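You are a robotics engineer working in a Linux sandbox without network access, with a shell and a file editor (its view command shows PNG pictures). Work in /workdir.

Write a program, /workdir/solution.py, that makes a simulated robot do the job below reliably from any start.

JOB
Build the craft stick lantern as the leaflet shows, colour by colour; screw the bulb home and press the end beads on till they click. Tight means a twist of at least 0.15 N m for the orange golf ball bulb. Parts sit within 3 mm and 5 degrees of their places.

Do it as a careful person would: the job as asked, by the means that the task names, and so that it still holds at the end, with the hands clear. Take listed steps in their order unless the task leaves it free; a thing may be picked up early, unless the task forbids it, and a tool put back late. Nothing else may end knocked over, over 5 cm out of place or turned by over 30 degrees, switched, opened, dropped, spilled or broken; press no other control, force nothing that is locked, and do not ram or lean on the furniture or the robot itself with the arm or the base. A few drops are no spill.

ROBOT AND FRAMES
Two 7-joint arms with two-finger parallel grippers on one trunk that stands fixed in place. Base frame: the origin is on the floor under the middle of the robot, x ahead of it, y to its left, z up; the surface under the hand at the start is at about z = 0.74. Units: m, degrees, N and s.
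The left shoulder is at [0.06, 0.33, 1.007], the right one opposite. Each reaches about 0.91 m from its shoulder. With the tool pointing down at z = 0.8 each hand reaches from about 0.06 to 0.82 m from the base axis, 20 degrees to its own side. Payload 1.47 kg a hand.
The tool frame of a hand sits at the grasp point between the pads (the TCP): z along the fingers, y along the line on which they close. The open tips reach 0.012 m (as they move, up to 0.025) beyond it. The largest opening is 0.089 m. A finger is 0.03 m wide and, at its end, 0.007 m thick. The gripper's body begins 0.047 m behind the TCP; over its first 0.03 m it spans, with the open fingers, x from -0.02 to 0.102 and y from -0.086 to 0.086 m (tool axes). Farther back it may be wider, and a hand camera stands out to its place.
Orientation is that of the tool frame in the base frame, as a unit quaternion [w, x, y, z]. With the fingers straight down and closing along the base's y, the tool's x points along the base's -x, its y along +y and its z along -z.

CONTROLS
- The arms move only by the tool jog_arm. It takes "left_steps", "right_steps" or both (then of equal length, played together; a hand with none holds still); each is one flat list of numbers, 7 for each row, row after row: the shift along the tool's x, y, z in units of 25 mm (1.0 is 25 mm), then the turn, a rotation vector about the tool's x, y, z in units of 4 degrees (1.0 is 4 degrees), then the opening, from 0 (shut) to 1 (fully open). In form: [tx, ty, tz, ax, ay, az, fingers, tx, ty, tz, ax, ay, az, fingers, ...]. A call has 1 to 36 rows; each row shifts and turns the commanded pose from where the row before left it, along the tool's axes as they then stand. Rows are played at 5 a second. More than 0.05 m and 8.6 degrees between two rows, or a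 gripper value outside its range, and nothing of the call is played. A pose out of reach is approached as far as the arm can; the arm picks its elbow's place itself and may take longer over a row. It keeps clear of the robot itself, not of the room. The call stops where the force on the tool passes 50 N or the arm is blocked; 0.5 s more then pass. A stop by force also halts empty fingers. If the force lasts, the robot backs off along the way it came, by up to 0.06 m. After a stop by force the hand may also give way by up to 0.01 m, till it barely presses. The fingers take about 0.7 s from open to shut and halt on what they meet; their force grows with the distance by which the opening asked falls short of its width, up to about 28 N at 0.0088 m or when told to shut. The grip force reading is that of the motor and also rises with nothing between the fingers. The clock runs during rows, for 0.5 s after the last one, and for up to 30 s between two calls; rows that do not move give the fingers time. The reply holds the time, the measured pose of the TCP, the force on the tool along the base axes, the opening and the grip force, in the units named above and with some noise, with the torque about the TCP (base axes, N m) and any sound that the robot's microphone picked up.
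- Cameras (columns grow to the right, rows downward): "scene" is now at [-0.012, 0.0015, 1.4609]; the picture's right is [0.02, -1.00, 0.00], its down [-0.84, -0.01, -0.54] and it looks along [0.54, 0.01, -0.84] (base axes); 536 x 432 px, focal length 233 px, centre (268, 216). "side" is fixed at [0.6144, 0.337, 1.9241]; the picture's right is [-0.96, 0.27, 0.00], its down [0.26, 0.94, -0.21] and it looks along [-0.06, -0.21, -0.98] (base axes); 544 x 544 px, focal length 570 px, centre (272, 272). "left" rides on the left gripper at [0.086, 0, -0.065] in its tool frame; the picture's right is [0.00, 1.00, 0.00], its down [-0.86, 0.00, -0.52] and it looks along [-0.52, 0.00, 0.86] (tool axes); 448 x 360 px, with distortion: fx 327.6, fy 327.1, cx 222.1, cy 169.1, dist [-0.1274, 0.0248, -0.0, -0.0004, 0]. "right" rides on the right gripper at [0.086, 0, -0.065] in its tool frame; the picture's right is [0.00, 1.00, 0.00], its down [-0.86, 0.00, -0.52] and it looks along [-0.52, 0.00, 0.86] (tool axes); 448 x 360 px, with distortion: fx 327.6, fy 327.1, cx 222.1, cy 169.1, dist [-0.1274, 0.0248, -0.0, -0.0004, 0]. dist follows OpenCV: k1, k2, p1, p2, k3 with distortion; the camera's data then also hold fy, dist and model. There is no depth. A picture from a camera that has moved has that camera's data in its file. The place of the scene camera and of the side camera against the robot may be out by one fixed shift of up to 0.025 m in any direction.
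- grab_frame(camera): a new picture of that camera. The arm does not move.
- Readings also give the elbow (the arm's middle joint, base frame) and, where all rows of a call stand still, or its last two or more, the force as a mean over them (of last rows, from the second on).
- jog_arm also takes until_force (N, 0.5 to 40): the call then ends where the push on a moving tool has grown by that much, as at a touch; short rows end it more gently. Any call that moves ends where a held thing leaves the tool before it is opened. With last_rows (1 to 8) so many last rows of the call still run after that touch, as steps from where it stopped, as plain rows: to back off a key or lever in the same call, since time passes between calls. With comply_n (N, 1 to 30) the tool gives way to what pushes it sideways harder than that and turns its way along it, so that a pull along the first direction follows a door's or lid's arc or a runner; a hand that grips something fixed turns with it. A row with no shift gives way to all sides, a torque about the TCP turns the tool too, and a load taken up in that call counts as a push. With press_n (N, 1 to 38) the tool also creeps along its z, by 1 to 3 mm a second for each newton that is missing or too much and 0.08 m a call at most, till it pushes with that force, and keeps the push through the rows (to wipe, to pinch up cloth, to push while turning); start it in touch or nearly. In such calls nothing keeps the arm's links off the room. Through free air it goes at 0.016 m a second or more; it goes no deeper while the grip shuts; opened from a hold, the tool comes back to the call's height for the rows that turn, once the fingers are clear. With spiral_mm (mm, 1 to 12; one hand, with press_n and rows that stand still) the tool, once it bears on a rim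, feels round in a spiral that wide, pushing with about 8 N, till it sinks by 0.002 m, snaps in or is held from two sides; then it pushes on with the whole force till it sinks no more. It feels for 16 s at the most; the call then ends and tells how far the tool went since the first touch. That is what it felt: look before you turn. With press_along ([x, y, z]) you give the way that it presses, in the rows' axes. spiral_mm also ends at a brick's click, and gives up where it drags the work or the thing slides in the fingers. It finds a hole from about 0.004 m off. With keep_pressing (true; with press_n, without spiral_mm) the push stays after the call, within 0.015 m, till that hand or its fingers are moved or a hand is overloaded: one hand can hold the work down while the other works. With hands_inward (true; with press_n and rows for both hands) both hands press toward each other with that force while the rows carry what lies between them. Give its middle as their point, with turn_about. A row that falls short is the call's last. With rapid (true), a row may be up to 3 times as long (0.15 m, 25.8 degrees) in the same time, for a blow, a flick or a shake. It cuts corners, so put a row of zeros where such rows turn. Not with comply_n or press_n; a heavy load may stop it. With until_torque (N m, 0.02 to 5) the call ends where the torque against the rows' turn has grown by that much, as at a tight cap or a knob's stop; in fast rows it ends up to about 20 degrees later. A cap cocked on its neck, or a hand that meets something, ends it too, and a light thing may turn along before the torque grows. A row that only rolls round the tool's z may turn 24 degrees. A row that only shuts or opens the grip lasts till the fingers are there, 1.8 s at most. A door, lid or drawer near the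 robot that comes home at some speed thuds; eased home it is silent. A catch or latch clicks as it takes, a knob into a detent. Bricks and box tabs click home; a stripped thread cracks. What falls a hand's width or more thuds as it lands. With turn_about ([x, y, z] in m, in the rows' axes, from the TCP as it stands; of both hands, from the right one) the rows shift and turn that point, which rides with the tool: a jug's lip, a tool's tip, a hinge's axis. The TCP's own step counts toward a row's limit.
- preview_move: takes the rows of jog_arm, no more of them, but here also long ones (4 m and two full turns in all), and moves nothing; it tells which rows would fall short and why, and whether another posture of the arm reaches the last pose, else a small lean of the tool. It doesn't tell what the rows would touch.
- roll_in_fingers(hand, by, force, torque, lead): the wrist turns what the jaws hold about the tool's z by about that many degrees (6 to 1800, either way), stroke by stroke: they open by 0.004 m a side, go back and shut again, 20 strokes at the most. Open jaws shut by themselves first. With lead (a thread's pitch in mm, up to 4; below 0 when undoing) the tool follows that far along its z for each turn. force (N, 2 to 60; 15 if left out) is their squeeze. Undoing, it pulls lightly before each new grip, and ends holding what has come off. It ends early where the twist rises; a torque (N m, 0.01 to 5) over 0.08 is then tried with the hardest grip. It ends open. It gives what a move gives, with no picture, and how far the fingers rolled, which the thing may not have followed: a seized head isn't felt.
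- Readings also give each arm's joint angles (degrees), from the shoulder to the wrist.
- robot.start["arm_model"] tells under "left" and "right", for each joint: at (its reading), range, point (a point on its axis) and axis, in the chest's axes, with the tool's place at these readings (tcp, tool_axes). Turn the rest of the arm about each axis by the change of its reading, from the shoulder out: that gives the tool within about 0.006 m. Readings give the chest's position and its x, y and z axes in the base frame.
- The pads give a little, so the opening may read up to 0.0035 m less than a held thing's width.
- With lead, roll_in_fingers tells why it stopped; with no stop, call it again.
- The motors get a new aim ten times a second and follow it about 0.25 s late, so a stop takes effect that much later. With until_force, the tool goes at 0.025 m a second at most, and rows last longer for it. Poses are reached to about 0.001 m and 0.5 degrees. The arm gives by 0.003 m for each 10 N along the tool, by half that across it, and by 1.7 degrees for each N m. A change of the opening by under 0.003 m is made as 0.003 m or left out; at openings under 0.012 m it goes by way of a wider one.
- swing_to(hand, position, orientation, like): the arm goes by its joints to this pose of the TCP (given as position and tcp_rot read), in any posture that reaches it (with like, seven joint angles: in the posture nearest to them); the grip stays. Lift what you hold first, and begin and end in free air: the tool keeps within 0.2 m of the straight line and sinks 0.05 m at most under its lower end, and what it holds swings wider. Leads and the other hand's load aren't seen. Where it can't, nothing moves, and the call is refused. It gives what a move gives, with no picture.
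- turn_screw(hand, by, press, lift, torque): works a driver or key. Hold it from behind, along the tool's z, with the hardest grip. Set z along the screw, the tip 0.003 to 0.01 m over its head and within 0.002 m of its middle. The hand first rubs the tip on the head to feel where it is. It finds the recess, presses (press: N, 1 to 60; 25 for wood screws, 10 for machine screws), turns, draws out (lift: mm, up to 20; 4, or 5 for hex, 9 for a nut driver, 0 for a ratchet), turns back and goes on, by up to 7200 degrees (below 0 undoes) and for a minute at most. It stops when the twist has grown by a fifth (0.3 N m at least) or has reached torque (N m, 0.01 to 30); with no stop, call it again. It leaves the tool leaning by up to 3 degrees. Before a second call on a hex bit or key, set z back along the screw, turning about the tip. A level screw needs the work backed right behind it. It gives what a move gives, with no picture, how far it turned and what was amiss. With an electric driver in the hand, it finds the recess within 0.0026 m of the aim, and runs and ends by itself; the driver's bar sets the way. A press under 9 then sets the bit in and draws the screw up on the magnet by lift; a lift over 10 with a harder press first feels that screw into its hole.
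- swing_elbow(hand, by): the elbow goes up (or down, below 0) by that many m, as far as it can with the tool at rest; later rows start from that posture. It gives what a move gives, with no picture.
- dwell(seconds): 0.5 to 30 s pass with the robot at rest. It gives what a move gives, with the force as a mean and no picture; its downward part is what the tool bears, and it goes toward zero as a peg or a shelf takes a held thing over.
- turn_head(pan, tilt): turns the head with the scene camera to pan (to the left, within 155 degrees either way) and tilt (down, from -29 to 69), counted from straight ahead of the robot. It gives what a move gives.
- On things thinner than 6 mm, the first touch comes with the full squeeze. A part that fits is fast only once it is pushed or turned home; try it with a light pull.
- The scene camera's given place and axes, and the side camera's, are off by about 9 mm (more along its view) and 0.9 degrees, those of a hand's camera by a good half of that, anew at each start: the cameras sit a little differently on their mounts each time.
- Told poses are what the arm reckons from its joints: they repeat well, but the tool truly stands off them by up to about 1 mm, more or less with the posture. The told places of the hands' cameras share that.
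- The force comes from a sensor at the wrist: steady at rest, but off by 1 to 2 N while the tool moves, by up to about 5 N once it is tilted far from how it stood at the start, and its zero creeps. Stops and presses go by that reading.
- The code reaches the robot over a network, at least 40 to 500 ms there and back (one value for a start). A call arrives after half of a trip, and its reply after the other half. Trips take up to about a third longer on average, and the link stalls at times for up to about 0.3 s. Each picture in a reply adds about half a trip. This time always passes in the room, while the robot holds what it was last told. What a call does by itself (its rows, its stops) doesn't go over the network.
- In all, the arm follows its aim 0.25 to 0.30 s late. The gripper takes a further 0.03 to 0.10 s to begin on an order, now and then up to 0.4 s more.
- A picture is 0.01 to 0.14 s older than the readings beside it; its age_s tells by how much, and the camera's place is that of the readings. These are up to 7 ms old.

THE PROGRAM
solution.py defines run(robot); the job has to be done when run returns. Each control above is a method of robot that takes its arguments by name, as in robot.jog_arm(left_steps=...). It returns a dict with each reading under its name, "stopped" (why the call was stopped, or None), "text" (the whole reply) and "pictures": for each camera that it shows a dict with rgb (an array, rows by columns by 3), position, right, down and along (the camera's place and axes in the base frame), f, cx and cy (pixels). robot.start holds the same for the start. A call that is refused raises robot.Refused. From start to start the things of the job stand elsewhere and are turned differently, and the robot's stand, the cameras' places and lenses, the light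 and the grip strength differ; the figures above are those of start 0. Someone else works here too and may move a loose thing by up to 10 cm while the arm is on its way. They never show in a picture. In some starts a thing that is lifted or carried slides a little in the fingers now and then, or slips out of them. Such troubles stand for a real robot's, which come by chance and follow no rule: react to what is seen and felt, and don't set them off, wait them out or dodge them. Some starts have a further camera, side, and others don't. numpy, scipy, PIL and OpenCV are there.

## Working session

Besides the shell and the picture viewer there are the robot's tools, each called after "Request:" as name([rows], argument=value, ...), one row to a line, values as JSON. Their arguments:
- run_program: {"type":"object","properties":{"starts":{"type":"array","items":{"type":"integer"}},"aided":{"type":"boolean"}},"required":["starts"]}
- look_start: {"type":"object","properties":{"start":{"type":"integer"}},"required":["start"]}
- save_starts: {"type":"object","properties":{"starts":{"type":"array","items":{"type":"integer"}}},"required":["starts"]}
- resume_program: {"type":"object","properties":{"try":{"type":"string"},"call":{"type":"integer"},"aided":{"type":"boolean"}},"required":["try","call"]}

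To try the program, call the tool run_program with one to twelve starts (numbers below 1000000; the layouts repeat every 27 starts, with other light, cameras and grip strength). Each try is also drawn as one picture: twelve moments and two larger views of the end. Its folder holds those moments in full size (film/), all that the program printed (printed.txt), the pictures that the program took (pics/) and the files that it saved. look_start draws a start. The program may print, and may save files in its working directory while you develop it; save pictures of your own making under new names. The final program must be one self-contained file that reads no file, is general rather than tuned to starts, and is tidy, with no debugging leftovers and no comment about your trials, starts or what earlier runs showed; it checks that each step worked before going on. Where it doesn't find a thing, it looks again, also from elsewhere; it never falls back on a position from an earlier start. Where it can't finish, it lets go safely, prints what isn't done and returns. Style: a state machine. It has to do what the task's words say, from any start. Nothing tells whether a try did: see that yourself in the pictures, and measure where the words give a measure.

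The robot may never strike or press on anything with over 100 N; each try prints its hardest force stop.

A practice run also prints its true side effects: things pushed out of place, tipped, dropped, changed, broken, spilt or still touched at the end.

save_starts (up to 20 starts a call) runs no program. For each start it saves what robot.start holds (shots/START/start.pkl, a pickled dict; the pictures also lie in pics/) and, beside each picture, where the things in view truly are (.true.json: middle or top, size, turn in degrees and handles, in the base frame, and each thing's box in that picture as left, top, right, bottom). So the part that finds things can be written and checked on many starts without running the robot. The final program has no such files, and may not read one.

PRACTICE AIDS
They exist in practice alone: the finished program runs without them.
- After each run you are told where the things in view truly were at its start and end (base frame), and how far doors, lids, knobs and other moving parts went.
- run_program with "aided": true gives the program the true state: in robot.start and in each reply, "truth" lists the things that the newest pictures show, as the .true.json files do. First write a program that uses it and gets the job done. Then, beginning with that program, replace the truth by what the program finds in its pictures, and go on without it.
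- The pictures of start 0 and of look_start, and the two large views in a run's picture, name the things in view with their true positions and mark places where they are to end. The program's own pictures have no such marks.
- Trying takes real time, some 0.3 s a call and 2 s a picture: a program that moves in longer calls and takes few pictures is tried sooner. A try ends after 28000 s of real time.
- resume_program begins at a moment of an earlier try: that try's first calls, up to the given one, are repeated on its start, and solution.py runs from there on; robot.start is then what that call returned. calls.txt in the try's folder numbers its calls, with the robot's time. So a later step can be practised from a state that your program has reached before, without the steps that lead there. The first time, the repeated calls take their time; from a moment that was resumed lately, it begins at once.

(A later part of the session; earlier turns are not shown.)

```bash
cd /workdir && cat src/d_vision.py src/e_find.py
```

```text
# ---------------------------------------------------------------- pictures

MOUNT = pose((0.086, 0, -0.065), np.array([[0, 1, 0], [-0.8563, 0, -0.5165], [-0.5165, 0, 0.8563]]).T)


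class Shot:
    """A picture of a hand camera, with its geometry."""

    def __init__(self, picture, tcp, gap, mount_error):
        axes = np.column_stack([picture["right"], picture["down"], picture["along"]])
        self.tool = pose(tcp, Rotation.from_matrix(axes @ MOUNT[:3, :3].T).as_matrix())
        self.remount(mount_error)
        self.focal = np.array([picture["f"], picture.get("fy", picture["f"])])
        self.centre = np.array([picture["cx"], picture["cy"]])
        self.dist = np.array(picture.get("dist", np.zeros(5)), float)
        self.rgb = picture["rgb"].astype(np.float32)
        self.size = self.rgb.shape[:2]
        self.smooth = cv2.GaussianBlur(self.rgb, (0, 0), 0.6)
        self.hidden = self.cover([Piece(corners(box)) for box in finger_boxes(gap)], self.tool, grow=9)
        self.colours = colour_maps(self.smooth, ~self.hidden)

    def remount(self, mount_error):
        self.camera = self.tool @ MOUNT @ mount_error

    def without(self, pieces, grow=5):
        """The same picture with whatever these pieces cover left out."""
        shot = copy(self)
        shot.hidden = self.hidden | self.cover(pieces, np.eye(4), grow)
        return shot

    def shows(self, points, margin=4):
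        """Which of the points are in the picture and not hidden."""
        pixels = self.project(points)
        columns, rows = np.clip(np.round(pixels).astype(int), 0, np.array(self.size[::-1]) - 1).T
        return self.inside(pixels, margin) & ~self.hidden[rows, columns].T & (self.rays(points)[1] > 0.03)

    @property
    def eye(self):
        return self.camera[:3, 3]

    def rays(self, points, camera=None):
        """Points as undistorted picture coordinates, and their depths."""
        local = apply(inv(self.camera if camera is None else camera), points)
        return local[..., :2] / np.maximum(local[..., 2:], 0.01), local[..., 2]

    def distort(self, xy):
        k1, k2, p1, p2, k3 = self.dist
        x, y = xy[..., 0], xy[..., 1]
        r2 = np.minimum(x * x + y * y, 1.5)
        scale = 1 + r2 * (k1 + r2 * (k2 + r2 * k3))
        tangential = np.stack([2 * p1 * x * y + p2 * (r2 + 2 * x * x), p1 * (r2 + 2 * y * y) + 2 * p2 * x * y], -1)
        return (xy * scale[..., None] + tangential) * self.focal + self.centre

    def project(self, points, camera=None):
        return self.distort(self.rays(points, camera)[0])

    def direction(self, pixels):
        pixels = np.asarray(pixels, float)
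        xy = (pixels - self.centre) / self.focal
        for _ in range(12):
            xy = xy + (pixels - self.distort(xy)) / self.focal
        return unit(np.concatenate([xy, np.ones_like(xy[..., :1])], -1) @ self.camera[:3, :3].T)

    def on_level(self, pixels, z):
        d = self.direction(pixels)
        return self.eye + d * ((z - self.eye[2]) / np.minimum(d[..., 2], -0.05))[..., None]

    def inside(self, pixels, margin=0):
        return np.all((pixels >= margin) & (pixels <= np.array(self.size[::-1]) - 1 - margin), -1)

    def cover(self, pieces, T, grow=1):
        """The pixels that a model at T covers."""
        mask = (self.draw(pieces, T)[0] >= 0).astype(np.uint8)
        return cv2.dilate(mask, cv2.getStructuringElement(cv2.MORPH_ELLIPSE, (grow, grow))) > 0

    def draw(self, pieces, T):
        """Paints the pieces far to near: the picture of their ranks, and each one's outline in its model."""
        eye = apply(inv(T), self.eye)
        shown = [piece for piece in pieces if piece.views[0] <= abs(unit(eye - piece.middle)[2]) <= piece.views[1]]
        order = sorted(shown, key=lambda piece: -abs(eye[2] - piece.middle[2]) - 0.002 * norm(eye - piece.middle))
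        ranks, outlines = np.full(self.size, -1, np.int16), []
        for rank, piece in enumerate(order):
            xy, depth = self.rays(apply(T, piece.points))
            if depth.min() < 0.012 or np.abs(xy).min(0).max() > 3:
                outlines.append((piece, None, None))
                continue
            hull = cv2.convexHull((xy * 1000).astype(np.float32), returnPoints=False)[:, 0]
            hull = np.append(hull, hull[0])
            run = np.append(0, np.cumsum(norm(np.diff(xy[hull], axis=0)) + 1e-9)) * self.focal[0]
            count = int(np.clip(run[-1] / 3, 12, 400))
            at = (np.arange(count) + 0.5) * run[-1] / count
            points = np.column_stack([np.interp(at, run, piece.points[hull, k]) for k in range(3)])
            pixels = self.project(apply(T, points))
            cv2.fillPoly(ranks, [np.round(np.clip(pixels, -2000, 2000) * 16).astype(np.int32)], rank, shift=4)
            outlines.append((piece, points, pixels))
        return ranks, outlines

    def edges(self, pieces, T):
        """The visible outline of a model at T: model points, outward normals in the picture, and pieces."""
        ranks, outlines = self.draw(pieces, T)
        names = np.array([piece.colour for piece, _, _ in outlines] + [""])
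        found = []
        for rank, (piece, points, pixels) in enumerate(outlines):
            if points is None or piece.weight == 0:
                continue
            tangent = unit(np.roll(pixels, -1, 0) - np.roll(pixels, 1, 0))
            normal = np.column_stack([tangent[:, 1], -tangent[:, 0]])
            keep = self.inside(pixels, 5)
            points, pixels, normal = points[keep], pixels[keep], normal[keep]
            within, beyond = (ranks[tuple(np.round(pixels + d * normal).astype(int).T[::-1])] for d in (-1.5, 2.0))
            keep = (within <= rank) & (beyond < rank) & (names[beyond] != piece.colour)
            keep &= ~self.hidden[tuple(np.round(pixels).astype(int).T[::-1])]
            found.append((points[keep], normal[keep], np.full(keep.sum(), piece)))
        if not found:
            return np.zeros((0, 3)), np.zeros((0, 2)), np.zeros(0, object)
        return tuple(np.concatenate(column) for column in zip(*found))


def sample(image, pixels):
    pixels = pixels.astype(np.float32)
    return cv2.remap(image, pixels[..., 0], pixels[..., 1], cv2.INTER_LINEAR, borderMode=cv2.BORDER_REPLICATE)


def ramp(value, low, high):
    return np.clip((value - low) / (high - low), 0, 1)


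def colour_maps(rgb, visible):
    """How much each pixel looks like each of the kit's colours, from 0 to 1."""
    top = rgb.max(2)
    grey = visible & (top - rgb.min(2) < 0.2 * top) & (top > 50) & (top < 240)
    cast = np.median(rgb[grey], 0) if grey.mean() > 0.05 else np.ones(3)
    balanced = rgb * np.clip(cast.mean() / cast * (0.97, 1.0, 1.02), 0.88, 1.12).astype(np.float32)
    hue, strength, value = cv2.split(cv2.cvtColor(balanced / 255, cv2.COLOR_RGB2HSV))

    def near(centre, width, edge):
        return ramp(np.abs(wrap(hue - centre)), width + edge, width)

    lit = ramp(value, 0.06, 0.14)
    return {
        "red": near(0, 8, 5) * ramp(strength, 0.35, 0.5) * lit,
        "green": near(125, 30, 20) * ramp(strength, 0.25, 0.4) * lit,
        "yellow": near(51, 7, 4) * ramp(strength, 0.52, 0.66) * ramp(value, 0.15, 0.3),
        "blue": near(220, 15, 12) * ramp(strength, 0.35, 0.55) * ramp(value, 0.04, 0.1),
        "orange": near(29, 7, 5) * ramp(strength, 0.55, 0.7) * lit,
        "bright orange": near(28, 7, 5) * ramp(strength, 0.6, 0.74) * ramp(value, 0.38, 0.52),
        "brown": near(20, 8, 6) * ramp(strength, 0.25, 0.38) * ramp(value, 0.8, 0.65) * lit,
        "cream": near(38, 14, 12) * ramp(strength, 0.04, 0.09) * ramp(strength, 0.36, 0.28) * ramp(value, 0.3, 0.45),
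        "grey": ramp(strength, 0.24, 0.16) * lit,
        "board": near(39, 6, 3) * ramp(strength, 0.16, 0.24) * ramp(strength, 0.68, 0.6) * lit,
        "coloured": ramp(strength, 0.25, 0.35) * lit,
    }


# how many pixels within its outline a colour may first show; glossy rims mirror their surroundings
VIVID = {"red": (1, 2), "green": (1, 2), "yellow": (1, 2), "blue": (2, 4), "orange": (2, 5, 9)}


def edge_strength(shot, pixels, normals, pieces, offsets):
    """How much the picture looks like each outline point at the offsets along its normal."""
    line = pixels[:, None] + normals[:, None] * offsets[:, None]
    out, along = normals[:, None], normals[:, None, ::-1] * (1, -1)
    step = sum(sample(shot.smooth, line + 0.8 * out + k * along) - sample(shot.smooth, line - 0.8 * out + k * along)
               for k in (-0.8, 0.8))
    contrast = norm(step) / 2
    belief = contrast / (contrast + 25) * ramp(contrast, 3, 8)
    names = np.array([piece.colour for piece in pieces])
    for name in set(names) & set(VIVID):
        rows = names == name
        beyond, *within = (sample(shot.colours[name], line[rows] - d * out[rows]) for d in (-3, *VIVID[name]))
        belief[rows] *= (0.1 + 0.9 * np.max(within, 0)) * (1 - 0.7 * beyond)
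    rows = names == "hole"
    belief[rows] *= np.where(step[rows].sum(2) > 0, 1, 0.2)
    return contrast, belief


class Fit:
    """A model's pose fitted to its outline in one or more pictures."""

    def __init__(self, shots, pieces, T, slack, reaches=(7, 5, 3, 2.5, 2)):
        """slack: how far T may be off, along (m) and about (degrees) its own axes."""
        self.shots, self.pose, self.support, self.score, self.seen = shots, T, 0.0, 0.0, 0
        prior = 1 / np.concatenate([slack[:3], np.radians(slack[3:])])
        change = np.zeros(6)
        for reach in reaches:
            matches = [self.match(shot, pieces, reach) for shot in shots]
            self.seen = sum(len(match[1]) for match in matches)
            if self.seen < 10:
                return

            def residuals(v):
                return np.concatenate([np.sum((shot.project(apply(T @ twist(v), points)) - target) * normals, 1)
                                       for shot, points, normals, target, _, _ in matches])

            belief = np.concatenate([match[4] for match in matches])
            self.pieces = np.concatenate([match[5] for match in matches])
            trust = belief * [piece.weight for piece in self.pieces]
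            r = residuals(change)
            J = np.column_stack([residuals(change + d) - r for d in np.eye(6) * 1e-5]) / 1e-5
            step = np.zeros(6)
            for scale in (reach, reach / 2, reach / 3.5):
                w = trust / (1 + ((r + J @ step) / scale) ** 2) ** 2
                H = J.T @ (J * w[:, None]) + np.diag(prior ** 2)
                step = -np.linalg.solve(H, J.T @ (w * r) + prior ** 2 * change)
            change = change + step
            self.pose, self.misses = T @ twist(change), r + J @ step
        self.good = (np.abs(self.misses) < 1.2) & (belief > 0.12)
        self.support = float(self.good.mean())
        self.score = float(np.sum(belief / (1 + (self.misses / 0.7) ** 2)) / (self.seen + 10))

    def match(self, shot, pieces, reach):
        points, normals, owners = shot.edges(pieces, self.pose)
        if not len(points):
            return shot, points, normals, normals, np.zeros(0), owners
        pixels = shot.project(apply(self.pose, points))
        offsets = np.arange(-reach - 0.5, reach + 0.6, 0.5)
        contrast, belief = edge_strength(shot, pixels, normals, owners, offsets)
        before, at, after = contrast[:, :-2], contrast[:, 1:-1], contrast[:, 2:]
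        belief = belief[:, 1:-1] * (at >= before) * (at > after)
        best = (np.arange(len(points)), np.argmax(belief * np.exp(-0.5 * (offsets[1:-1] / reach) ** 2), 1))
        fine = 0.25 * (after - before)[best] / np.maximum(2 * at - before - after, 1e-3)[best]
        target = pixels + normals * (offsets[1:-1][best[1]] + np.clip(fine, -0.3, 0.3))[:, None]
        return shot, points, normals, target, belief[best], owners

    def share(self, colour, unseen=0.0):
        """How much of the visible outline of that colour was found."""
        rows = [piece.colour == colour for piece in self.pieces] if self.seen >= 10 else []
        return float(self.good[rows].mean()) if sum(rows) > 5 else unseen


# ---------------------------------------------------------------- finding things in a picture

TABLE = 0.74           # rough height of the table; the pictures refine it
BOARD = 0.008          # thickness of the boards that most parts lie on
CELL = 0.002
CHANCE = np.random.default_rng(0)


class Plan:
    """A colour of a picture redrawn as a plan of the level z."""

    def __init__(self, shot, image, z):
        h, w = shot.size
        rim = shot.on_level([(0, 0), (w / 2, 0), (w, 0), (0, h), (w / 2, h), (w, h)], z)[:, :2]
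        self.low = np.maximum(rim.min(0), shot.eye[:2] - 0.45)
        high = np.maximum(np.minimum(rim.max(0), shot.eye[:2] + 0.45), self.low + 0.05)
        x, y = np.meshgrid(np.arange(self.low[0], high[0], CELL), np.arange(self.low[1], high[1], CELL))
        self.points = np.stack([x, y, np.full_like(x, z)], -1)
        pixels = shot.project(self.points)
        self.seen = (shot.inside(pixels) & (sample(shot.hidden.astype(np.float32), pixels) < 0.5)).astype(np.float32)
        self.value = sample(image.astype(np.float32), pixels) * self.seen

    def matches(self, distance, radius, yaws, least, count, seen=0.6, apart_by=0.012):
        """Where a shape stands out from its surroundings: (point, yaw); distance(x, y) is below 0 within it."""
        n = int(radius / CELL) + 5
        x, y = np.meshgrid(*[np.arange(-n, n + 1) * CELL] * 2)
        best, best_yaw = np.zeros_like(self.value), np.zeros_like(self.value)
        for yaw in yaws if self.value.sum() > 10 else ():
            c, s = np.cos(np.radians(yaw)), np.sin(np.radians(yaw))
            d = distance(c * x + s * y, c * y - s * x)
            body, band = ((k / k.sum()).astype(np.float32) for k in (d < -0.001, (d > 0.002) & (d < 0.009)))
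            cover, both = (cv2.filter2D(image, -1, kernel, borderType=cv2.BORDER_CONSTANT)
                           for image, kernel in ((self.seen, body), (self.value, body - band)))
            score = np.where(cover > seen, both / np.sqrt(np.maximum(cover, seen)), 0)
            best_yaw[score > best] = yaw
            best = np.maximum(best, score)
        peaks = np.argwhere((best > least) & (best == ndimage.maximum_filter(best, 2 * int(apart_by / CELL) + 1)))
        peaks = sorted(map(tuple, peaks), key=lambda cell: -best[cell])[:count]
        return [(self.points[cell], float(best_yaw[cell])) for cell in peaks]


def stick_distance(x, y):
    return np.hypot(np.maximum(np.abs(x) - 0.065, 0), y) - 0.009


def round_blobs(shot, colour, radius, z):
    """The middles of patches of a colour that are about as wide as a ball of that radius at height z."""
    mask = ndimage.binary_fill_holes(shot.colours[colour] > 0.5)
    depth = cv2.GaussianBlur(cv2.distanceTransform(np.pad(mask, 1).astype(np.uint8), cv2.DIST_L2, 5), (0, 0), 1)
    labels, count = ndimage.label(mask)
    for row, column in ndimage.maximum_position(depth[1:-1, 1:-1], labels, range(1, count + 1)):
        distance = shot.rays(shot.on_level((column, row), z))[1]
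        size = (depth[row + 1, column + 1] + 0.8) * distance / shot.focal[0]
        area = np.sum(labels == labels[row, column]) * (distance / shot.focal[0]) ** 2
        if 0.65 * radius < size < 1.4 * radius and area < 8 * radius ** 2 and not shot.hidden[row, column]:
            yield shot.on_level((column, row), z)


def plate_spots(shot, table):
    """Rough poses of the bare base, by its brown plate."""
    def distance(x, y):
        return np.maximum(np.abs(x), np.abs(y)) - 0.08

    plan = Plan(shot, shot.colours["brown"], table + PLATE_TOP)
    return [pose(point - UP * PLATE_TOP) @ turn("z", yaw)
            for point, yaw in plan.matches(distance, 0.115, range(0, 90, 4), 0.3, 2, seen=0.65)]


def solve_mount(sightings):
    """How the camera sits on its mount, from the holes of slats seen from several sides: (shot, pose) pairs."""
    ends = np.array([(-PITCH, 0, LAYER), (PITCH, 0, LAYER)])
    slats, seen = [], []
    for shot, T in sightings:
        holes = apply(T, ends)
        pixels = shot.project(holes)
        if T[2, 2] < 0.9 or not shot.shows(holes, 8).all():
            continue
        same = [k for k, slat in enumerate(slats) if norm((slat - holes).mean(0)[:2]) < 0.02]
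        if not same:
            slats.append(holes)
        k = same[0] if same else len(slats) - 1
        seen.append((shot, k, pixels if np.dot(slats[k][1] - slats[k][0], T[:3, 0]) > 0 else pixels[::-1]))
    if len(seen) - len(slats) < 4:
        return None
    shots = list(dict.fromkeys(shot for shot, _, _ in seen))

    def unknowns(x):
        """The mount's error, how far each posture of the arm stands off its reading, and the holes' errors."""
        return x[:6], x[6:6 + 3 * len(shots)].reshape(-1, 3), x[6 + 3 * len(shots):].reshape(-1, 2, 3)

    def residuals(x, levels=None):
        mount, offs, errors = unknowns(x)
        points = slats + errors
        cameras = {shot: pose(off) @ shot.tool @ MOUNT @ twist(mount) for shot, off in zip(shots, offs)}
        misses = [(shot.project(points[k], cameras[shot]) - pixels).ravel() for shot, k, pixels in seen]
        lengths = (norm(points[:, 0] - points[:, 1]) - 2 * PITCH) / 0.0005
        heights = [] if levels is None else (points[..., 2] - levels).ravel() / 0.001
        priors = [mount[:3] / 0.04, mount[3:] / 0.04, offs.ravel() / 0.004, errors.ravel() / 0.2]
        return np.concatenate(misses + [lengths, heights] + priors)

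    x = least_squares(residuals, np.zeros(6 + 3 * len(shots) + 6 * len(slats)), x_scale=1e-3, loss="soft_l1").x
    tops = (slats + unknowns(x)[2])[..., 2]
    levels = TABLE + LAYER + BOARD * (tops > np.median(tops) - BOARD / 2)
    for loss in ("soft_l1", "cauchy"):
        x = least_squares(residuals, x, x_scale=1e-3, loss=loss, f_scale=0.3, args=(levels,)).x
    return twist(x[:6]) if np.median(np.abs(residuals(x)[:4 * len(seen)])) < 0.5 else None


def triangulate(shots, pixels):
    """Where the rays of two pictures come closest, and by how much they miss."""
    a, b = (shot.direction(p) for shot, p in zip(shots, pixels))
    across = np.cross(a, b)
    between = shots[1].eye - shots[0].eye
    depth = np.sum(np.cross(between, b) * across, 1) / np.maximum(np.sum(across ** 2, 1), 1e-9)
    return shots[0].eye + a * depth[:, None], np.abs(unit(across) @ between)


def find_leaflet(shots, table):
    """The standing leaflet from two pictures side by side: the pose of its foot's middle, its width and its top."""
    greys = [cv2.cvtColor(shot.rgb.astype(np.uint8), cv2.COLOR_RGB2GRAY) for shot in shots]
    sift = cv2.SIFT_create(contrastThreshold=0.02)
    (first, a), (second, b) = (sift.detectAndCompute(grey, (~shot.hidden).astype(np.uint8))
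                               for grey, shot in zip(greys, shots))
    if min(len(first), len(second)) < 30:
        return None
    pairs = [best for best, other in cv2.BFMatcher().knnMatch(a, b, 2) if best.distance < 0.8 * other.distance]
    if len(pairs) < 30:
        return None
    points, miss = triangulate(shots, ([first[m.queryIdx].pt for m in pairs], [second[m.trainIdx].pt for m in pairs]))
    points = points[(miss < 0.003) & (points[:, 2] > table + 0.015) & (norm(points - shots[0].eye) < 0.9)]
    if len(points) < 30:
        return None
    trios = points[CHANCE.integers(len(points), size=(300, 3))]
    normals = unit(np.cross(trios[:, 1] - trios[:, 0], trios[:, 2] - trios[:, 0]))
    near = np.abs(np.sum((points - trios[:, :1]) * normals[:, None], 2)) < 0.004
    points = points[near[np.argmax(near.sum(1) * (np.abs(normals[:, 2]) < 0.8) * (norm(normals) > 0.5))]]
    if len(points) < 30:
        return None
    middle = points.mean(0)
    normal = np.linalg.svd(points - middle, full_matrices=False)[2][2]
    normal *= np.sign(np.dot(normal, shots[0].eye - middle))
    sheet = frame_from(middle, normal, np.cross(UP, normal))
    sheet = sheet @ shift(y=(table - middle[2]) / sheet[2, 1])
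    (left, _, _), (right, top, _) = np.percentile(apply(inv(sheet), points), (0.5, 99.5), axis=0)
    return sheet @ shift(x=(left + right) / 2), right - left + 0.03, top + 0.015
```

```bash
cd /workdir && cat src/f_kinds.py src/g_world.py
```

```text
# ---------------------------------------------------------------- how each kind of part is found, held and put down

# tool: the hand's pose in the part's axes; exact: whether the part can be mounted from this grasp;
# spare: how much higher the hand may stay if something is in its way
Grasp = namedtuple("Grasp", "tool width cost exact spare")


def grasp(at, pitch, width, depth, cost, exact=False, aside=0.0, lean=0.0):
    """The hand comes from the z side of at; the pads meet its origin depth from their tips, aside from their middle."""
    tool = at @ hand_down((0, 0, 0), 0, pitch, lean) @ shift(-aside, 0, depth - tip_reach(width))
    spare = depth - 0.003 - width / 2 * np.tan(np.radians(abs(lean)))
    return Grasp(tool, width, cost, exact, max(spare, 0)) if spare > -0.001 else None


def low_grasp(at, pitch, cost, exact=False, room=0.011, width=0.018, lean=0.0):
    """A grasp as deep as the room under it allows; a hand that slants much holds with the pads' lower corners."""
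    a, b = np.radians([abs(pitch), abs(lean)])
    corner = 0.0 if exact and (room > 0.02 or abs(pitch) <= 30) else min(abs(pitch) / 3000, 0.010)
    depth = (room - (0.015 - corner) * np.sin(a)) / np.cos(a) - (width / 2 + 0.011) * np.sin(b)
    cost += (pitch / 25) ** 2 + (pitch < 0) * 0.3 + abs(lean) / 6
    return grasp(at, pitch, width, min(depth, 0.012 + 0.01 * np.sin(b)), cost, exact, -corner * np.sign(pitch), lean)


class Kind:
    """What parts of one sort have in common. Their axes: z up when mounted, origin in the middle underneath."""

    round = False
    count = 4
    mouth = POST_TOP          # the height over the base's foot at which it meets what it goes on
    engage = 0.020            # how far beyond that it has to be before it may be let go
    joints = [(0, 0, 0)]      # its points that meet the mouth
    push = 7                  # the force with which it is fed on
    slack_flat = (0.3, 0.3, 1)    # how far a part that lies flat may be turned from that
    release_tilts = (0,)
    release_drop = 0.004

    def __init__(self, name, colour, model, anchor):
        self.name, self.colour, self.model, self.anchor = name, colour, model, UP * anchor
        self.hull = shell([list(zip(piece.points.min(0), piece.points.max(0))) for piece in model
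                           if piece.colour != "hole"], 0.015)
        self.size = np.ptp(self.hull, axis=0).max()
        self.grasps = sorted(filter(None, self.list_grasps()), key=lambda grasp: (not grasp.exact, grasp.cost))

    def find(self, shot, table):
        """Fits of the parts of this kind that a picture shows."""
        fits = [self.identify([shot], point, yaw, table) for point, yaw in self.spots(shot, table)]
        return sorted(filter(self.believes, fits), key=lambda fit: -fit.score)

    def identify(self, shots, point, yaw, table, *known):
        """The best fit among the ways in which a part can lie at the point."""
        ray = shots[0].project(point)
        guesses = [pose(shots[0].on_level(ray, table + height)) @ turn("z", yaw) @ way @ pose(-self.anchor)
                   for height, way in self.ways()]
        return max((self.fit(shots, T) for T in [*known, *guesses]), key=self.merit)

    def fit(self, shots, T):
        """The fit of a part that lies about as T says; one that is nearly level is taken to lie flat."""
        if abs(T[2, 2]) < 0.96:
            return Fit(shots, self.model, T, self.slack)
        up = UP if self.round else UP - T[2, 0] * T[:3, 0]
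        flat = frame_from(apply(T, self.anchor), up * T[2, 2], T[:3, 0]) @ pose(-self.anchor)
        return Fit(shots, self.model, flat, (*self.slack[:3], *self.slack_flat))

    def merit(self, fit):
        return fit.score + 0.06 * (fit.pose[2, 2] > 0.9)

    def twins(self, T, step=15):
        """The poses in which the part takes up the same room as at T."""
        if not self.round:
            return [T, T @ turn("z", 180)]
        if abs(T[2, 2]) < 0.95:
            T, step = frame_from(T[:3, 3], T[:3, 2], UP), 180
        return [T @ turn("z", spin) for spin in range(0, 360, step)]

    def slides(self):
        """The ways in which it may have moved between the pads, in the tool's axes."""
        rolls = [] if self.round else [turn("x", angle) for angle in (-30, -20, -10, 10, 20, 30)]
        return rolls + [shift(x, 0, z) @ turn("y", angle) for x in (0, -0.007, 0.007) for z in (0, 0.005)
                        for angle in (0, -7, 7, -15, 15, -25, 25, -40, 40)]

    def as_taken_anyhow(self, T):
        """The pose to plan a grasp for if it doesn't matter how the part ends up in the fingers."""
        return T

    def rests(self):
        """The ways to put it down on a floor at z = 0."""
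        return [turn("z", yaw) for yaw in range(0, 180, 30)]


class Slat(Kind):
    joints = [(-PITCH, 0, 0), (PITCH, 0, 0)]
    slack = (0.005, 0.005, 0.005, 2, 4, 4)
    slack_flat = (0.2, 4, 4)
    slack_in_hand = (0.003, 0.002, 0.002, 2, 4, 2)

    def __init__(self, colour):
        super().__init__(f"{colour} slat", colour, slat_model(colour), 0.014)

    def spots(self, shot, table):
        plan = Plan(shot, shot.colours[self.colour], table + 0.018)
        return plan.matches(stick_distance, 0.075, range(0, 180, 5), 0.25, 8, seen=0.7)

    def ways(self):
        return [(0.020, np.eye(4)), (0.005, turn("x", 180)), (0.013, turn("x", 92)), (0.013, turn("x", -92))]

    def believes(self, fit):
        ends = fit.share("hole", fit.share("foot", 1))
        return fit.seen > 50 and fit.share(self.colour) > 0.5 and ends > 0.4 and fit.support > 0.55 and fit.score > 0.2

    def merit(self, fit):
        return super().merit(fit) + 0.3 * fit.share("foot", 0.6)

    def list_grasps(self):
        """By the stick's edges; if it lies on its back, by a foot; if on its side, by the stick's faces."""
        pitches = range(-30, 51, 10)
        grasps = [low_grasp(shift(-0.006, 0, 0.014), pitch, 0, True) for pitch in pitches[:7]]
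        grasps += [low_grasp(shift(x, 0, 0.014), pitch, 1 + 8 * ramp(-x, 0.055, 0.072), lean=lean) for pitch in pitches
                   for x in (-0.072, -0.061, -0.05, -0.028, 0.015, 0.045) for lean in (0, -10, 10)]
        grasps += [low_grasp(shift(-PITCH, 0, 0.003) @ turn("x", 180) @ turn("z", yaw), pitch, abs(wrap(yaw)) / 90,
                             room=0.007, width=0.016) for yaw in range(0, 360, 30) for pitch in (0, -15, 15, 30, 45)]
        grasps += [low_grasp(shift(x, 0, 0.0135) @ turn("x", roll) @ shift(z=0.004), pitch, x > 0, room=0.010,
                             width=0.003, lean=lean) for x in (-0.034, 0.034) for roll in (-90, 90)
                   for pitch in (0, -15, 15, 30, 45) for lean in (0, -15, 15, -30, 30)]
        grasps += [low_grasp(shift(-0.071, 0, 0.0075) @ turn("x", roll), pitch, 3, room=0.007, width=0.015, lean=lean)
                   for roll in (-90, 90) for pitch in (0, -15, 15) for lean in (0, -15, 15)]
        return grasps


class Frame(Kind):
    count = 1
    joints = [(x, y, 0) for x, y in CORNERS]
    slack = (0.005, 0.005, 0.005, 3, 3, 4)
    slack_flat = slack[3:]
    slack_in_hand = (0.003, 0.003, 0.002, 3, 4, 2)

    def __init__(self):
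        super().__init__("handle frame", "cream", frame_model(), 0.016)

    def spots(self, shot, table):
        def distance(x, y):
            return np.minimum(stick_distance(x, np.abs(y) - PITCH), stick_distance(y, np.abs(x) - PITCH))

        return Plan(shot, shot.colours["cream"], table + 0.021).matches(distance, 0.1, range(0, 90, 4), 0.25, 2, 0.7)

    def ways(self):
        return [(0.021, np.eye(4)), (0.021, turn("z", 90))]

    def believes(self, fit):
        return fit.seen > 150 and fit.support > 0.5 and fit.share("hole") > 0.4

    def list_grasps(self):
        """By its handle or, only to bring it nearer, by one of its sticks."""
        grasps = [low_grasp(shift(x, 0, 0.047), pitch, abs(x) * 30, not lean, room=0.024, lean=lean)
                  for x in (0, -0.025) for pitch in range(-20, 51, 10) for lean in (0, -15, 15, -30, 30)]
        sticks = [shift(x, y, 0.016) for x in (-0.025, 0) for y in (-PITCH, PITCH)]
        sticks += [turn("z", 90) @ shift(x, y, 0.014) for x in (-0.041, -0.036, -0.028, 0.028) for y in (-PITCH, PITCH)]
        return grasps + [low_grasp(at, pitch, 1, room=0.012, lean=lean)
                         for at in sticks for pitch in range(0, 51, 10) for lean in (0, -12, 12)]


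class Bulb(Kind):
    round = True
    count = 1
    mouth = SOCKET_TOP
    engage = 0.014
    push = 10
    slack = (0.005, 0.005, 0.005, 7, 7, 1)
    slack_in_hand = (0.002, 0.002, 0.002, 2, 4, 1)

    def __init__(self):
        super().__init__("bulb", "orange", bulb_model(), GLOBE)

    def spots(self, shot, table):
        return [(point, 0) for point in round_blobs(shot, "bright orange", 0.0225, table + 0.04)]

    def ways(self):
        return [(0.008 + GLOBE, np.eye(4))] + [(0.027, turn("z", yaw) @ turn("y", 78)) for yaw in range(0, 360, 24)]

    def believes(self, fit):
        return fit.seen > 20 and fit.share("orange") > 0.6

    def list_grasps(self):
        return [grasp(shift(z=GLOBE), angle, 0.045, depth, min(abs(angle), 60) / 25 + abs(aside) * 100,
                      abs(angle) <= 50, aside) for angle in range(-120, 121, 10)
                for depth, aside in ((0.018 if abs(angle) < 20 else 0.008, 0), (0.005, -0.011), (0.005, 0.011))]

    def rests(self):
        return [shift(z=0.0225) @ turn("z", yaw) @ turn("y", 75) @ shift(z=-GLOBE) for yaw in range(0, 360, 30)]


class Bead(Kind):
    round = True
    engage = 0.006
    push = 5
    slack = (0.004, 0.004, 0.004, 6, 1, 1)
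    slack_in_hand = (0.0005, 0.001, 0.0005, 1, 2, 1)
    release_tilts = (0, -15, 15, -25, 25)

    def __init__(self):
        super().__init__("bead", "blue", bead_model(), 0.009)

    def spots(self, shot, table):
        return [(point, 0) for point in round_blobs(shot, "blue", 0.0095, table + 0.014)]

    def ways(self):
        lying = [turn("z", yaw) @ turn("y", 90) for yaw in range(0, 360, 30)]
        return [(0.014, way) for way in [np.eye(4), turn("x", 180)] + lying]

    def believes(self, fit):
        return fit.support > 0.4

    def merit(self, fit):
        """The outline tells the axis; the dark hole tells which end is which."""
        merit = fit.score + 0.02 * (fit.pose[2, 2] > 0.9)
        for shot, (z, sign) in product(fit.shots, ((0, -1), (0.017, 1))):
            facing = sign * np.dot(unit(shot.eye - fit.pose[:3, 3]), fit.pose[:3, 2])
            hole, rim = (apply(fit.pose, lathe([(r, z), (r + 0.001, z)])) for r in (0.0016, 0.0052))
            if facing > 0.2 and shot.shows(hole).all():
                inner, outer = (sample(shot.smooth[..., 2], shot.project(ring)[None]).mean() for ring in (hole, rim))
                merit += sign * 0.2 * min(facing, 0.6) * np.clip(inner / max(outer, 1) - 0.8, -0.3, 0.1)
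        return merit

    def list_grasps(self):
        return [grasp(shift(z=0.008), angle, 0.019, 0.0045, abs(aside) * 100 + min(abs(angle), 40) / 30,
                      abs(angle) <= 30, aside)
                for angle in range(-170, 181, 10) for aside in (0, -0.006, 0.006, -0.0105, 0.0105)]

    def slides(self):
        """Its outline is much the same however it is turned, and it drops before it has slid far."""
        return []

    def as_taken_anyhow(self, T):
        return pose(apply(T, self.anchor) - self.anchor)

    def rests(self):
        lying = [shift(z=0.0095) @ turn("z", yaw) @ turn("y", 90) @ shift(z=-0.009) for yaw in range(0, 360, 30)]
        return [np.eye(4)] + lying


SLATS = {colour: Slat(colour) for colour in ("green", "yellow", "red")}
FRAME, BULB, BEAD = Frame(), Bulb(), Bead()


class Part:
    def __init__(self, kind, T):
        self.kind, self.pose = kind, T

    @property
    def middle(self):
        return apply(self.pose, self.kind.anchor)

    def pieces(self, share=1.0):
        return [piece.placed(self.pose, share) for piece in self.kind.model]

    def moved(self, T):
        return Part(self.kind, T @ self.pose)

    def identify(self, shots, table):
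        return self.kind.identify(shots, self.middle, heading(self.pose[:3, 0]), table, self.pose)


# ---------------------------------------------------------------- what is where

WALLS = (0.56, 0.63)   # the hands keep within this, ahead of the lantern and to its left
ORIGIN, GRID = np.array([0.1, -0.8]), (550, 800)
CELLS = ORIGIN + CELL * np.moveaxis(np.indices(GRID), 0, -1)
KINDS = (*SLATS.values(), FRAME, BULB, BEAD)


def disc(radius):
    size = 2 * int(round(radius / CELL)) + 1
    return cv2.getStructuringElement(cv2.MORPH_ELLIPSE, (size, size))


def heights(pieces):
    """A map of the pieces' tops."""
    tops = np.zeros(GRID, np.float32)
    for piece in sorted(pieces, key=lambda piece: piece.points[:, 2].max()):
        outline = cv2.convexHull(np.round((piece.points[:, 1::-1] - ORIGIN[::-1]) / CELL * 16).astype(np.int32))
        cv2.fillConvexPoly(tops, outline, float(piece.points[:, 2].max()), shift=4)
    return tops


class World:
    """All that the pictures have told: the ground, the leaflet, the loose parts and the lantern."""

    def __init__(self):
        self.table = TABLE
        self.leaflet = None
        self.base = None
        self.built = []           # in the base's axes
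        self.parts = []
        self.surveyed = False
        self.votes = np.zeros((3, *GRID), np.float32)    # bare table, board, something else

    def lantern(self):
        """The lantern as built so far, in the base's axes."""
        pieces = [piece for part in self.built for piece in part.pieces(0.2)
                  if piece.colour not in ("hole", "metal", "black")]
        stacked = [max([PLATE_TOP] + [piece.points[:, 2].max() for piece in pieces if piece.spans(corner)])
                   for corner in CORNERS]
        return base_model(stacked) + pieces

    def lantern_in_place(self):
        return [] if self.base is None else [piece.placed(self.base) for piece in self.lantern()]

    def best_base(self, shots, guesses, slack, reaches):
        """The lantern fitted from the best of the guesses, or None if it shows at none."""
        model, slack = self.lantern(), (slack, slack, 0.001, 0.1, 0.1, 600 * slack)
        levels = [pose((*T[:2, 3], self.table)) @ turn("z", heading(T[:3, 0])) for T in guesses]
        fits = [Fit(shots, model, T, slack, reaches) for T in levels]
        fits = [fit for fit in fits if fit.support > (0.45 if fit.share("post", 1) > 0.5 else 0.7)]
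        return max(fits, key=lambda fit: fit.score, default=None)

    def fit_base(self, shots):
        """The lantern fitted about where it was, or None."""
        nudges = [T for side in (1, -1) for T in (shift(0.004 * side), shift(0, 0.004 * side), turn("z", 2.5 * side))]
        for guesses in ([self.base], [self.base] + [self.base @ nudge for nudge in nudges]):
            fit = self.best_base(shots, guesses, 0.003, (6, 4, 3, 2.5, 2))
            if fit and fit.support > 0.7:
                break
        return fit

    def fit_mounted(self, shots, kind, place):
        """The pose (in the base's axes) of a part at its place or higher on its posts, or None."""
        above = [piece for piece in self.lantern_in_place() if piece.colour in ("post", "orange")]
        shots = shots if kind.round else [shot.without(above, 3) for shot in shots]
        slack = (0.003, 0.003, 0.004, 5, 5, 1) if kind is BULB else (0.001, 0.001, 0.004, 2, 3, 1)
        fit = Fit(shots, kind.model, self.base @ place, slack)
        if fit.share(kind.colour) < 0.75:
            tilts = (0,) if kind.round else (0, -6, 6)
            guesses = [place @ shift(z=z) @ turn("y", tilt) for tilt in tilts
                       for z in np.arange(0, kind.mouth - place[2, 3] - 0.002, 0.006)]
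            fit = max((Fit(shots, kind.model, self.base @ T, slack) for T in guesses), key=lambda fit: fit.score)
        seat = inv(self.base) @ fit.pose
        return seat if fit.share(kind.colour) > 0.55 and norm((seat - place)[:2, 3]) < 0.005 else None

    def find_base(self, shot):
        """Looks for the lantern anywhere in a picture."""
        guesses = plate_spots(shot, self.table)
        if self.built:
            globe = self.table + self.built[0].middle[2]
            guesses += [pose(point) @ turn("z", yaw) for point in round_blobs(shot, "bright orange", 0.0225, globe)
                        for yaw in range(0, 90, 9)]
        if self.base is not None:
            turns = [wrap(heading(T[:3, 0]) - heading(self.base[:3, 0]), 90) for T in guesses]
            guesses = [self.base] + [pose(T[:3, 3], self.base[:3, :3]) @ turn("z", a) for T, a in zip(guesses, turns)]
        fits = [self.best_base([shot], [T], 0.008, (10, 7, 5, 3, 2.5, 2)) for T in guesses]
        return max((fit for fit in fits if fit and fit.seen > 150), key=lambda fit: fit.score, default=None)

    def behind_leaflet(self, points):
        sheet, width, _ = self.leaflet
        foot = frame_from(sheet[:3, 3], UP, sheet[:3, 0])
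        local = apply(inv(foot), points)
        return np.where(np.abs(local[..., 0]) < width / 2, local[..., 1], -1)

    def observe(self, shot):
        """Brings the loose parts and the ground up to date with a picture."""
        shot = shot.without(self.lantern_in_place(), 9)
        for part in list(self.parts):
            if shot.shows(apply(part.pose, part.kind.hull)).mean() > 0.8:
                fit = part.kind.fit([shot], part.pose)
                if part.pose[2, 2] < 0.9 or not part.kind.believes(fit):
                    fit = part.identify([shot], self.table)
                if part.kind.believes(fit):
                    part.pose = fit.pose
                else:
                    self.parts.remove(part)
        for kind in KINDS:
            if sum(part.kind is kind for part in self.built) < kind.count:
                for fit in kind.find(shot.without(self.loose_pieces()), self.table):
                    self.add(Part(kind, fit.pose))
        self.paint(shot.without(self.loose_pieces()))
        self.votes[2][cv2.dilate(heights(self.loose_pieces()), disc(0.005)) > 0] = 0

    def next_to(self, part):
        """The loose parts that leave no room for a finger beside this one, the worst first."""
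        around = cv2.dilate(heights(part.pieces()), disc(0.016)) > 0
        cells = {other: np.sum(around & (heights(other.pieces()) > 0)) for other in self.parts if other is not part}
        return sorted(filter(cells.get, cells), key=cells.get, reverse=True)

    def accounts_for(self, kind):
        return sum(part.kind is kind for part in self.built + self.parts) >= kind.count

    def loose_pieces(self, but=None):
        return [piece for part in self.parts if part is not but for piece in part.pieces()]

    def add(self, part):
        same = any(other.kind is part.kind and norm(other.middle - part.middle) < 0.012 for other in self.parts)
        printed = self.leaflet and self.behind_leaflet(part.middle) > 0.005
        if not same and not printed and -0.01 < part.middle[2] - self.table < 0.09:
            self.parts.append(part)

    def paint(self, shot):
        low, high = (np.clip((shot.eye[:2] + d - ORIGIN) / CELL, 0, GRID).astype(int) for d in (-0.36, 0.36))
        box = np.s_[low[0]:high[0], low[1]:high[1]]
        points = np.dstack([CELLS[box], np.full(CELLS[box].shape[:2], self.table + BOARD)])
        seen, pixels = shot.shows(points), shot.project(points)
        weight = seen * (shot.eye[2] - self.table) ** 2 / norm(points - shot.eye) ** 4
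        colours = shot.colours
        for votes, image in zip(self.votes, (colours["grey"], colours["board"],
                                             colours["coloured"] * (1 - colours["board"]))):
            votes[box] = votes[box] * (1 - 0.3 * seen) + weight * sample(image.astype(np.float32), pixels)


class Terrain:
    """The world as a map of heights."""

    def __init__(self, world):
        self.table = world.table
        votes = np.stack([cv2.blur(layer, (3, 3)) for layer in world.votes])
        self.seen = votes.sum(0) > 0.5
        other = self.seen & (votes.argmax(0) == 2)
        self.other = cv2.morphologyEx(other.astype(np.uint8), cv2.MORPH_OPEN, disc(0.002)) > 0
        nearest = ndimage.distance_transform_edt(~self.seen | other, return_distances=False, return_indices=True)
        board = (votes[1] > votes[0])[tuple(nearest)].astype(np.uint8)
        self.board = cv2.morphologyEx(board, cv2.MORPH_OPEN, disc(0.012)) > 0
        self.floor = (self.table + BOARD * self.board).astype(np.float32)
        self.height = np.maximum(self.floor, heights(world.loose_pieces() + world.lantern_in_place()))
        if not world.surveyed:
            self.height[:] = self.table + POST_TOP + np.clip(CELLS[..., 0] - 0.8, 0, 0.15)
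        if world.base is not None:
            self.height[np.any(CELLS - world.base[:2, 3] > WALLS, -1)] = 2.0
        if world.leaflet:
            sheet, _, top = world.leaflet
            depth = world.behind_leaflet(np.dstack([CELLS, self.floor]))
            slope = np.minimum(depth / norm(sheet[:2, 1]), top) * sheet[2, 1]
            self.height = np.maximum(self.height, self.table + slope.astype(np.float32))
        self.doubt = cv2.dilate(self.other.astype(np.float32), disc(0.004)) * (self.table + 0.045)
        self.maps = {}

    def grown(self, margin):
        """The heights with everything wider by the margin; wide margins take in the things of unknown shape."""
        if margin not in self.maps:
            surface = np.maximum(self.height, self.doubt) if margin > 0.02 else self.height
            self.maps[margin] = cv2.dilate(surface, disc(margin))
        return self.maps[margin]

    @staticmethod
    def under(surface, points):
        """How far under a map's surface the points are."""
        cells = np.clip(np.rint((points[..., :2] - ORIGIN.astype(np.float32)) / CELL).astype(np.int32), 0,
                        np.array(GRID, np.int32) - 1)
        return surface[cells[..., 0], cells[..., 1]] - points[..., 2]

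    def sunk(self, points, margin):
        """How far each cloud of points has to rise to be clear of things that are wider by the margin."""
        return self.under(self.grown(margin), points).max(-1)

    def benches(self, radius, lantern, shoulders):
        """Free and level places round the lantern to put a part down, within easy reach."""
        edge = cv2.morphologyEx(self.board.astype(np.uint8), cv2.MORPH_GRADIENT, disc(0.002)) > 0
        room = ndimage.distance_transform_edt(self.seen & ~self.other & ~edge & (self.height <= self.floor)) * CELL
        near_work = np.all(np.abs(CELLS - lantern[:2]) < (0.16, 0.33), -1)
        off = [np.abs(norm(CELLS - shoulder[:2]) - 0.56) for shoulder in shoulders]
        spots = []
        for awkward in off + off + [np.maximum(*off)]:
            merit = np.where(near_work & (room > radius), np.minimum(room, 0.11) - 0.5 * awkward, -np.inf)
            for spot in spots:
                merit[norm(CELLS - spot[:2]) < 0.07] = -np.inf
            cell = np.unravel_index(merit.argmax(), GRID)
            if np.isfinite(merit[cell]):
                spots.append(np.append(CELLS[cell], self.floor[cell]))
        return spots
```

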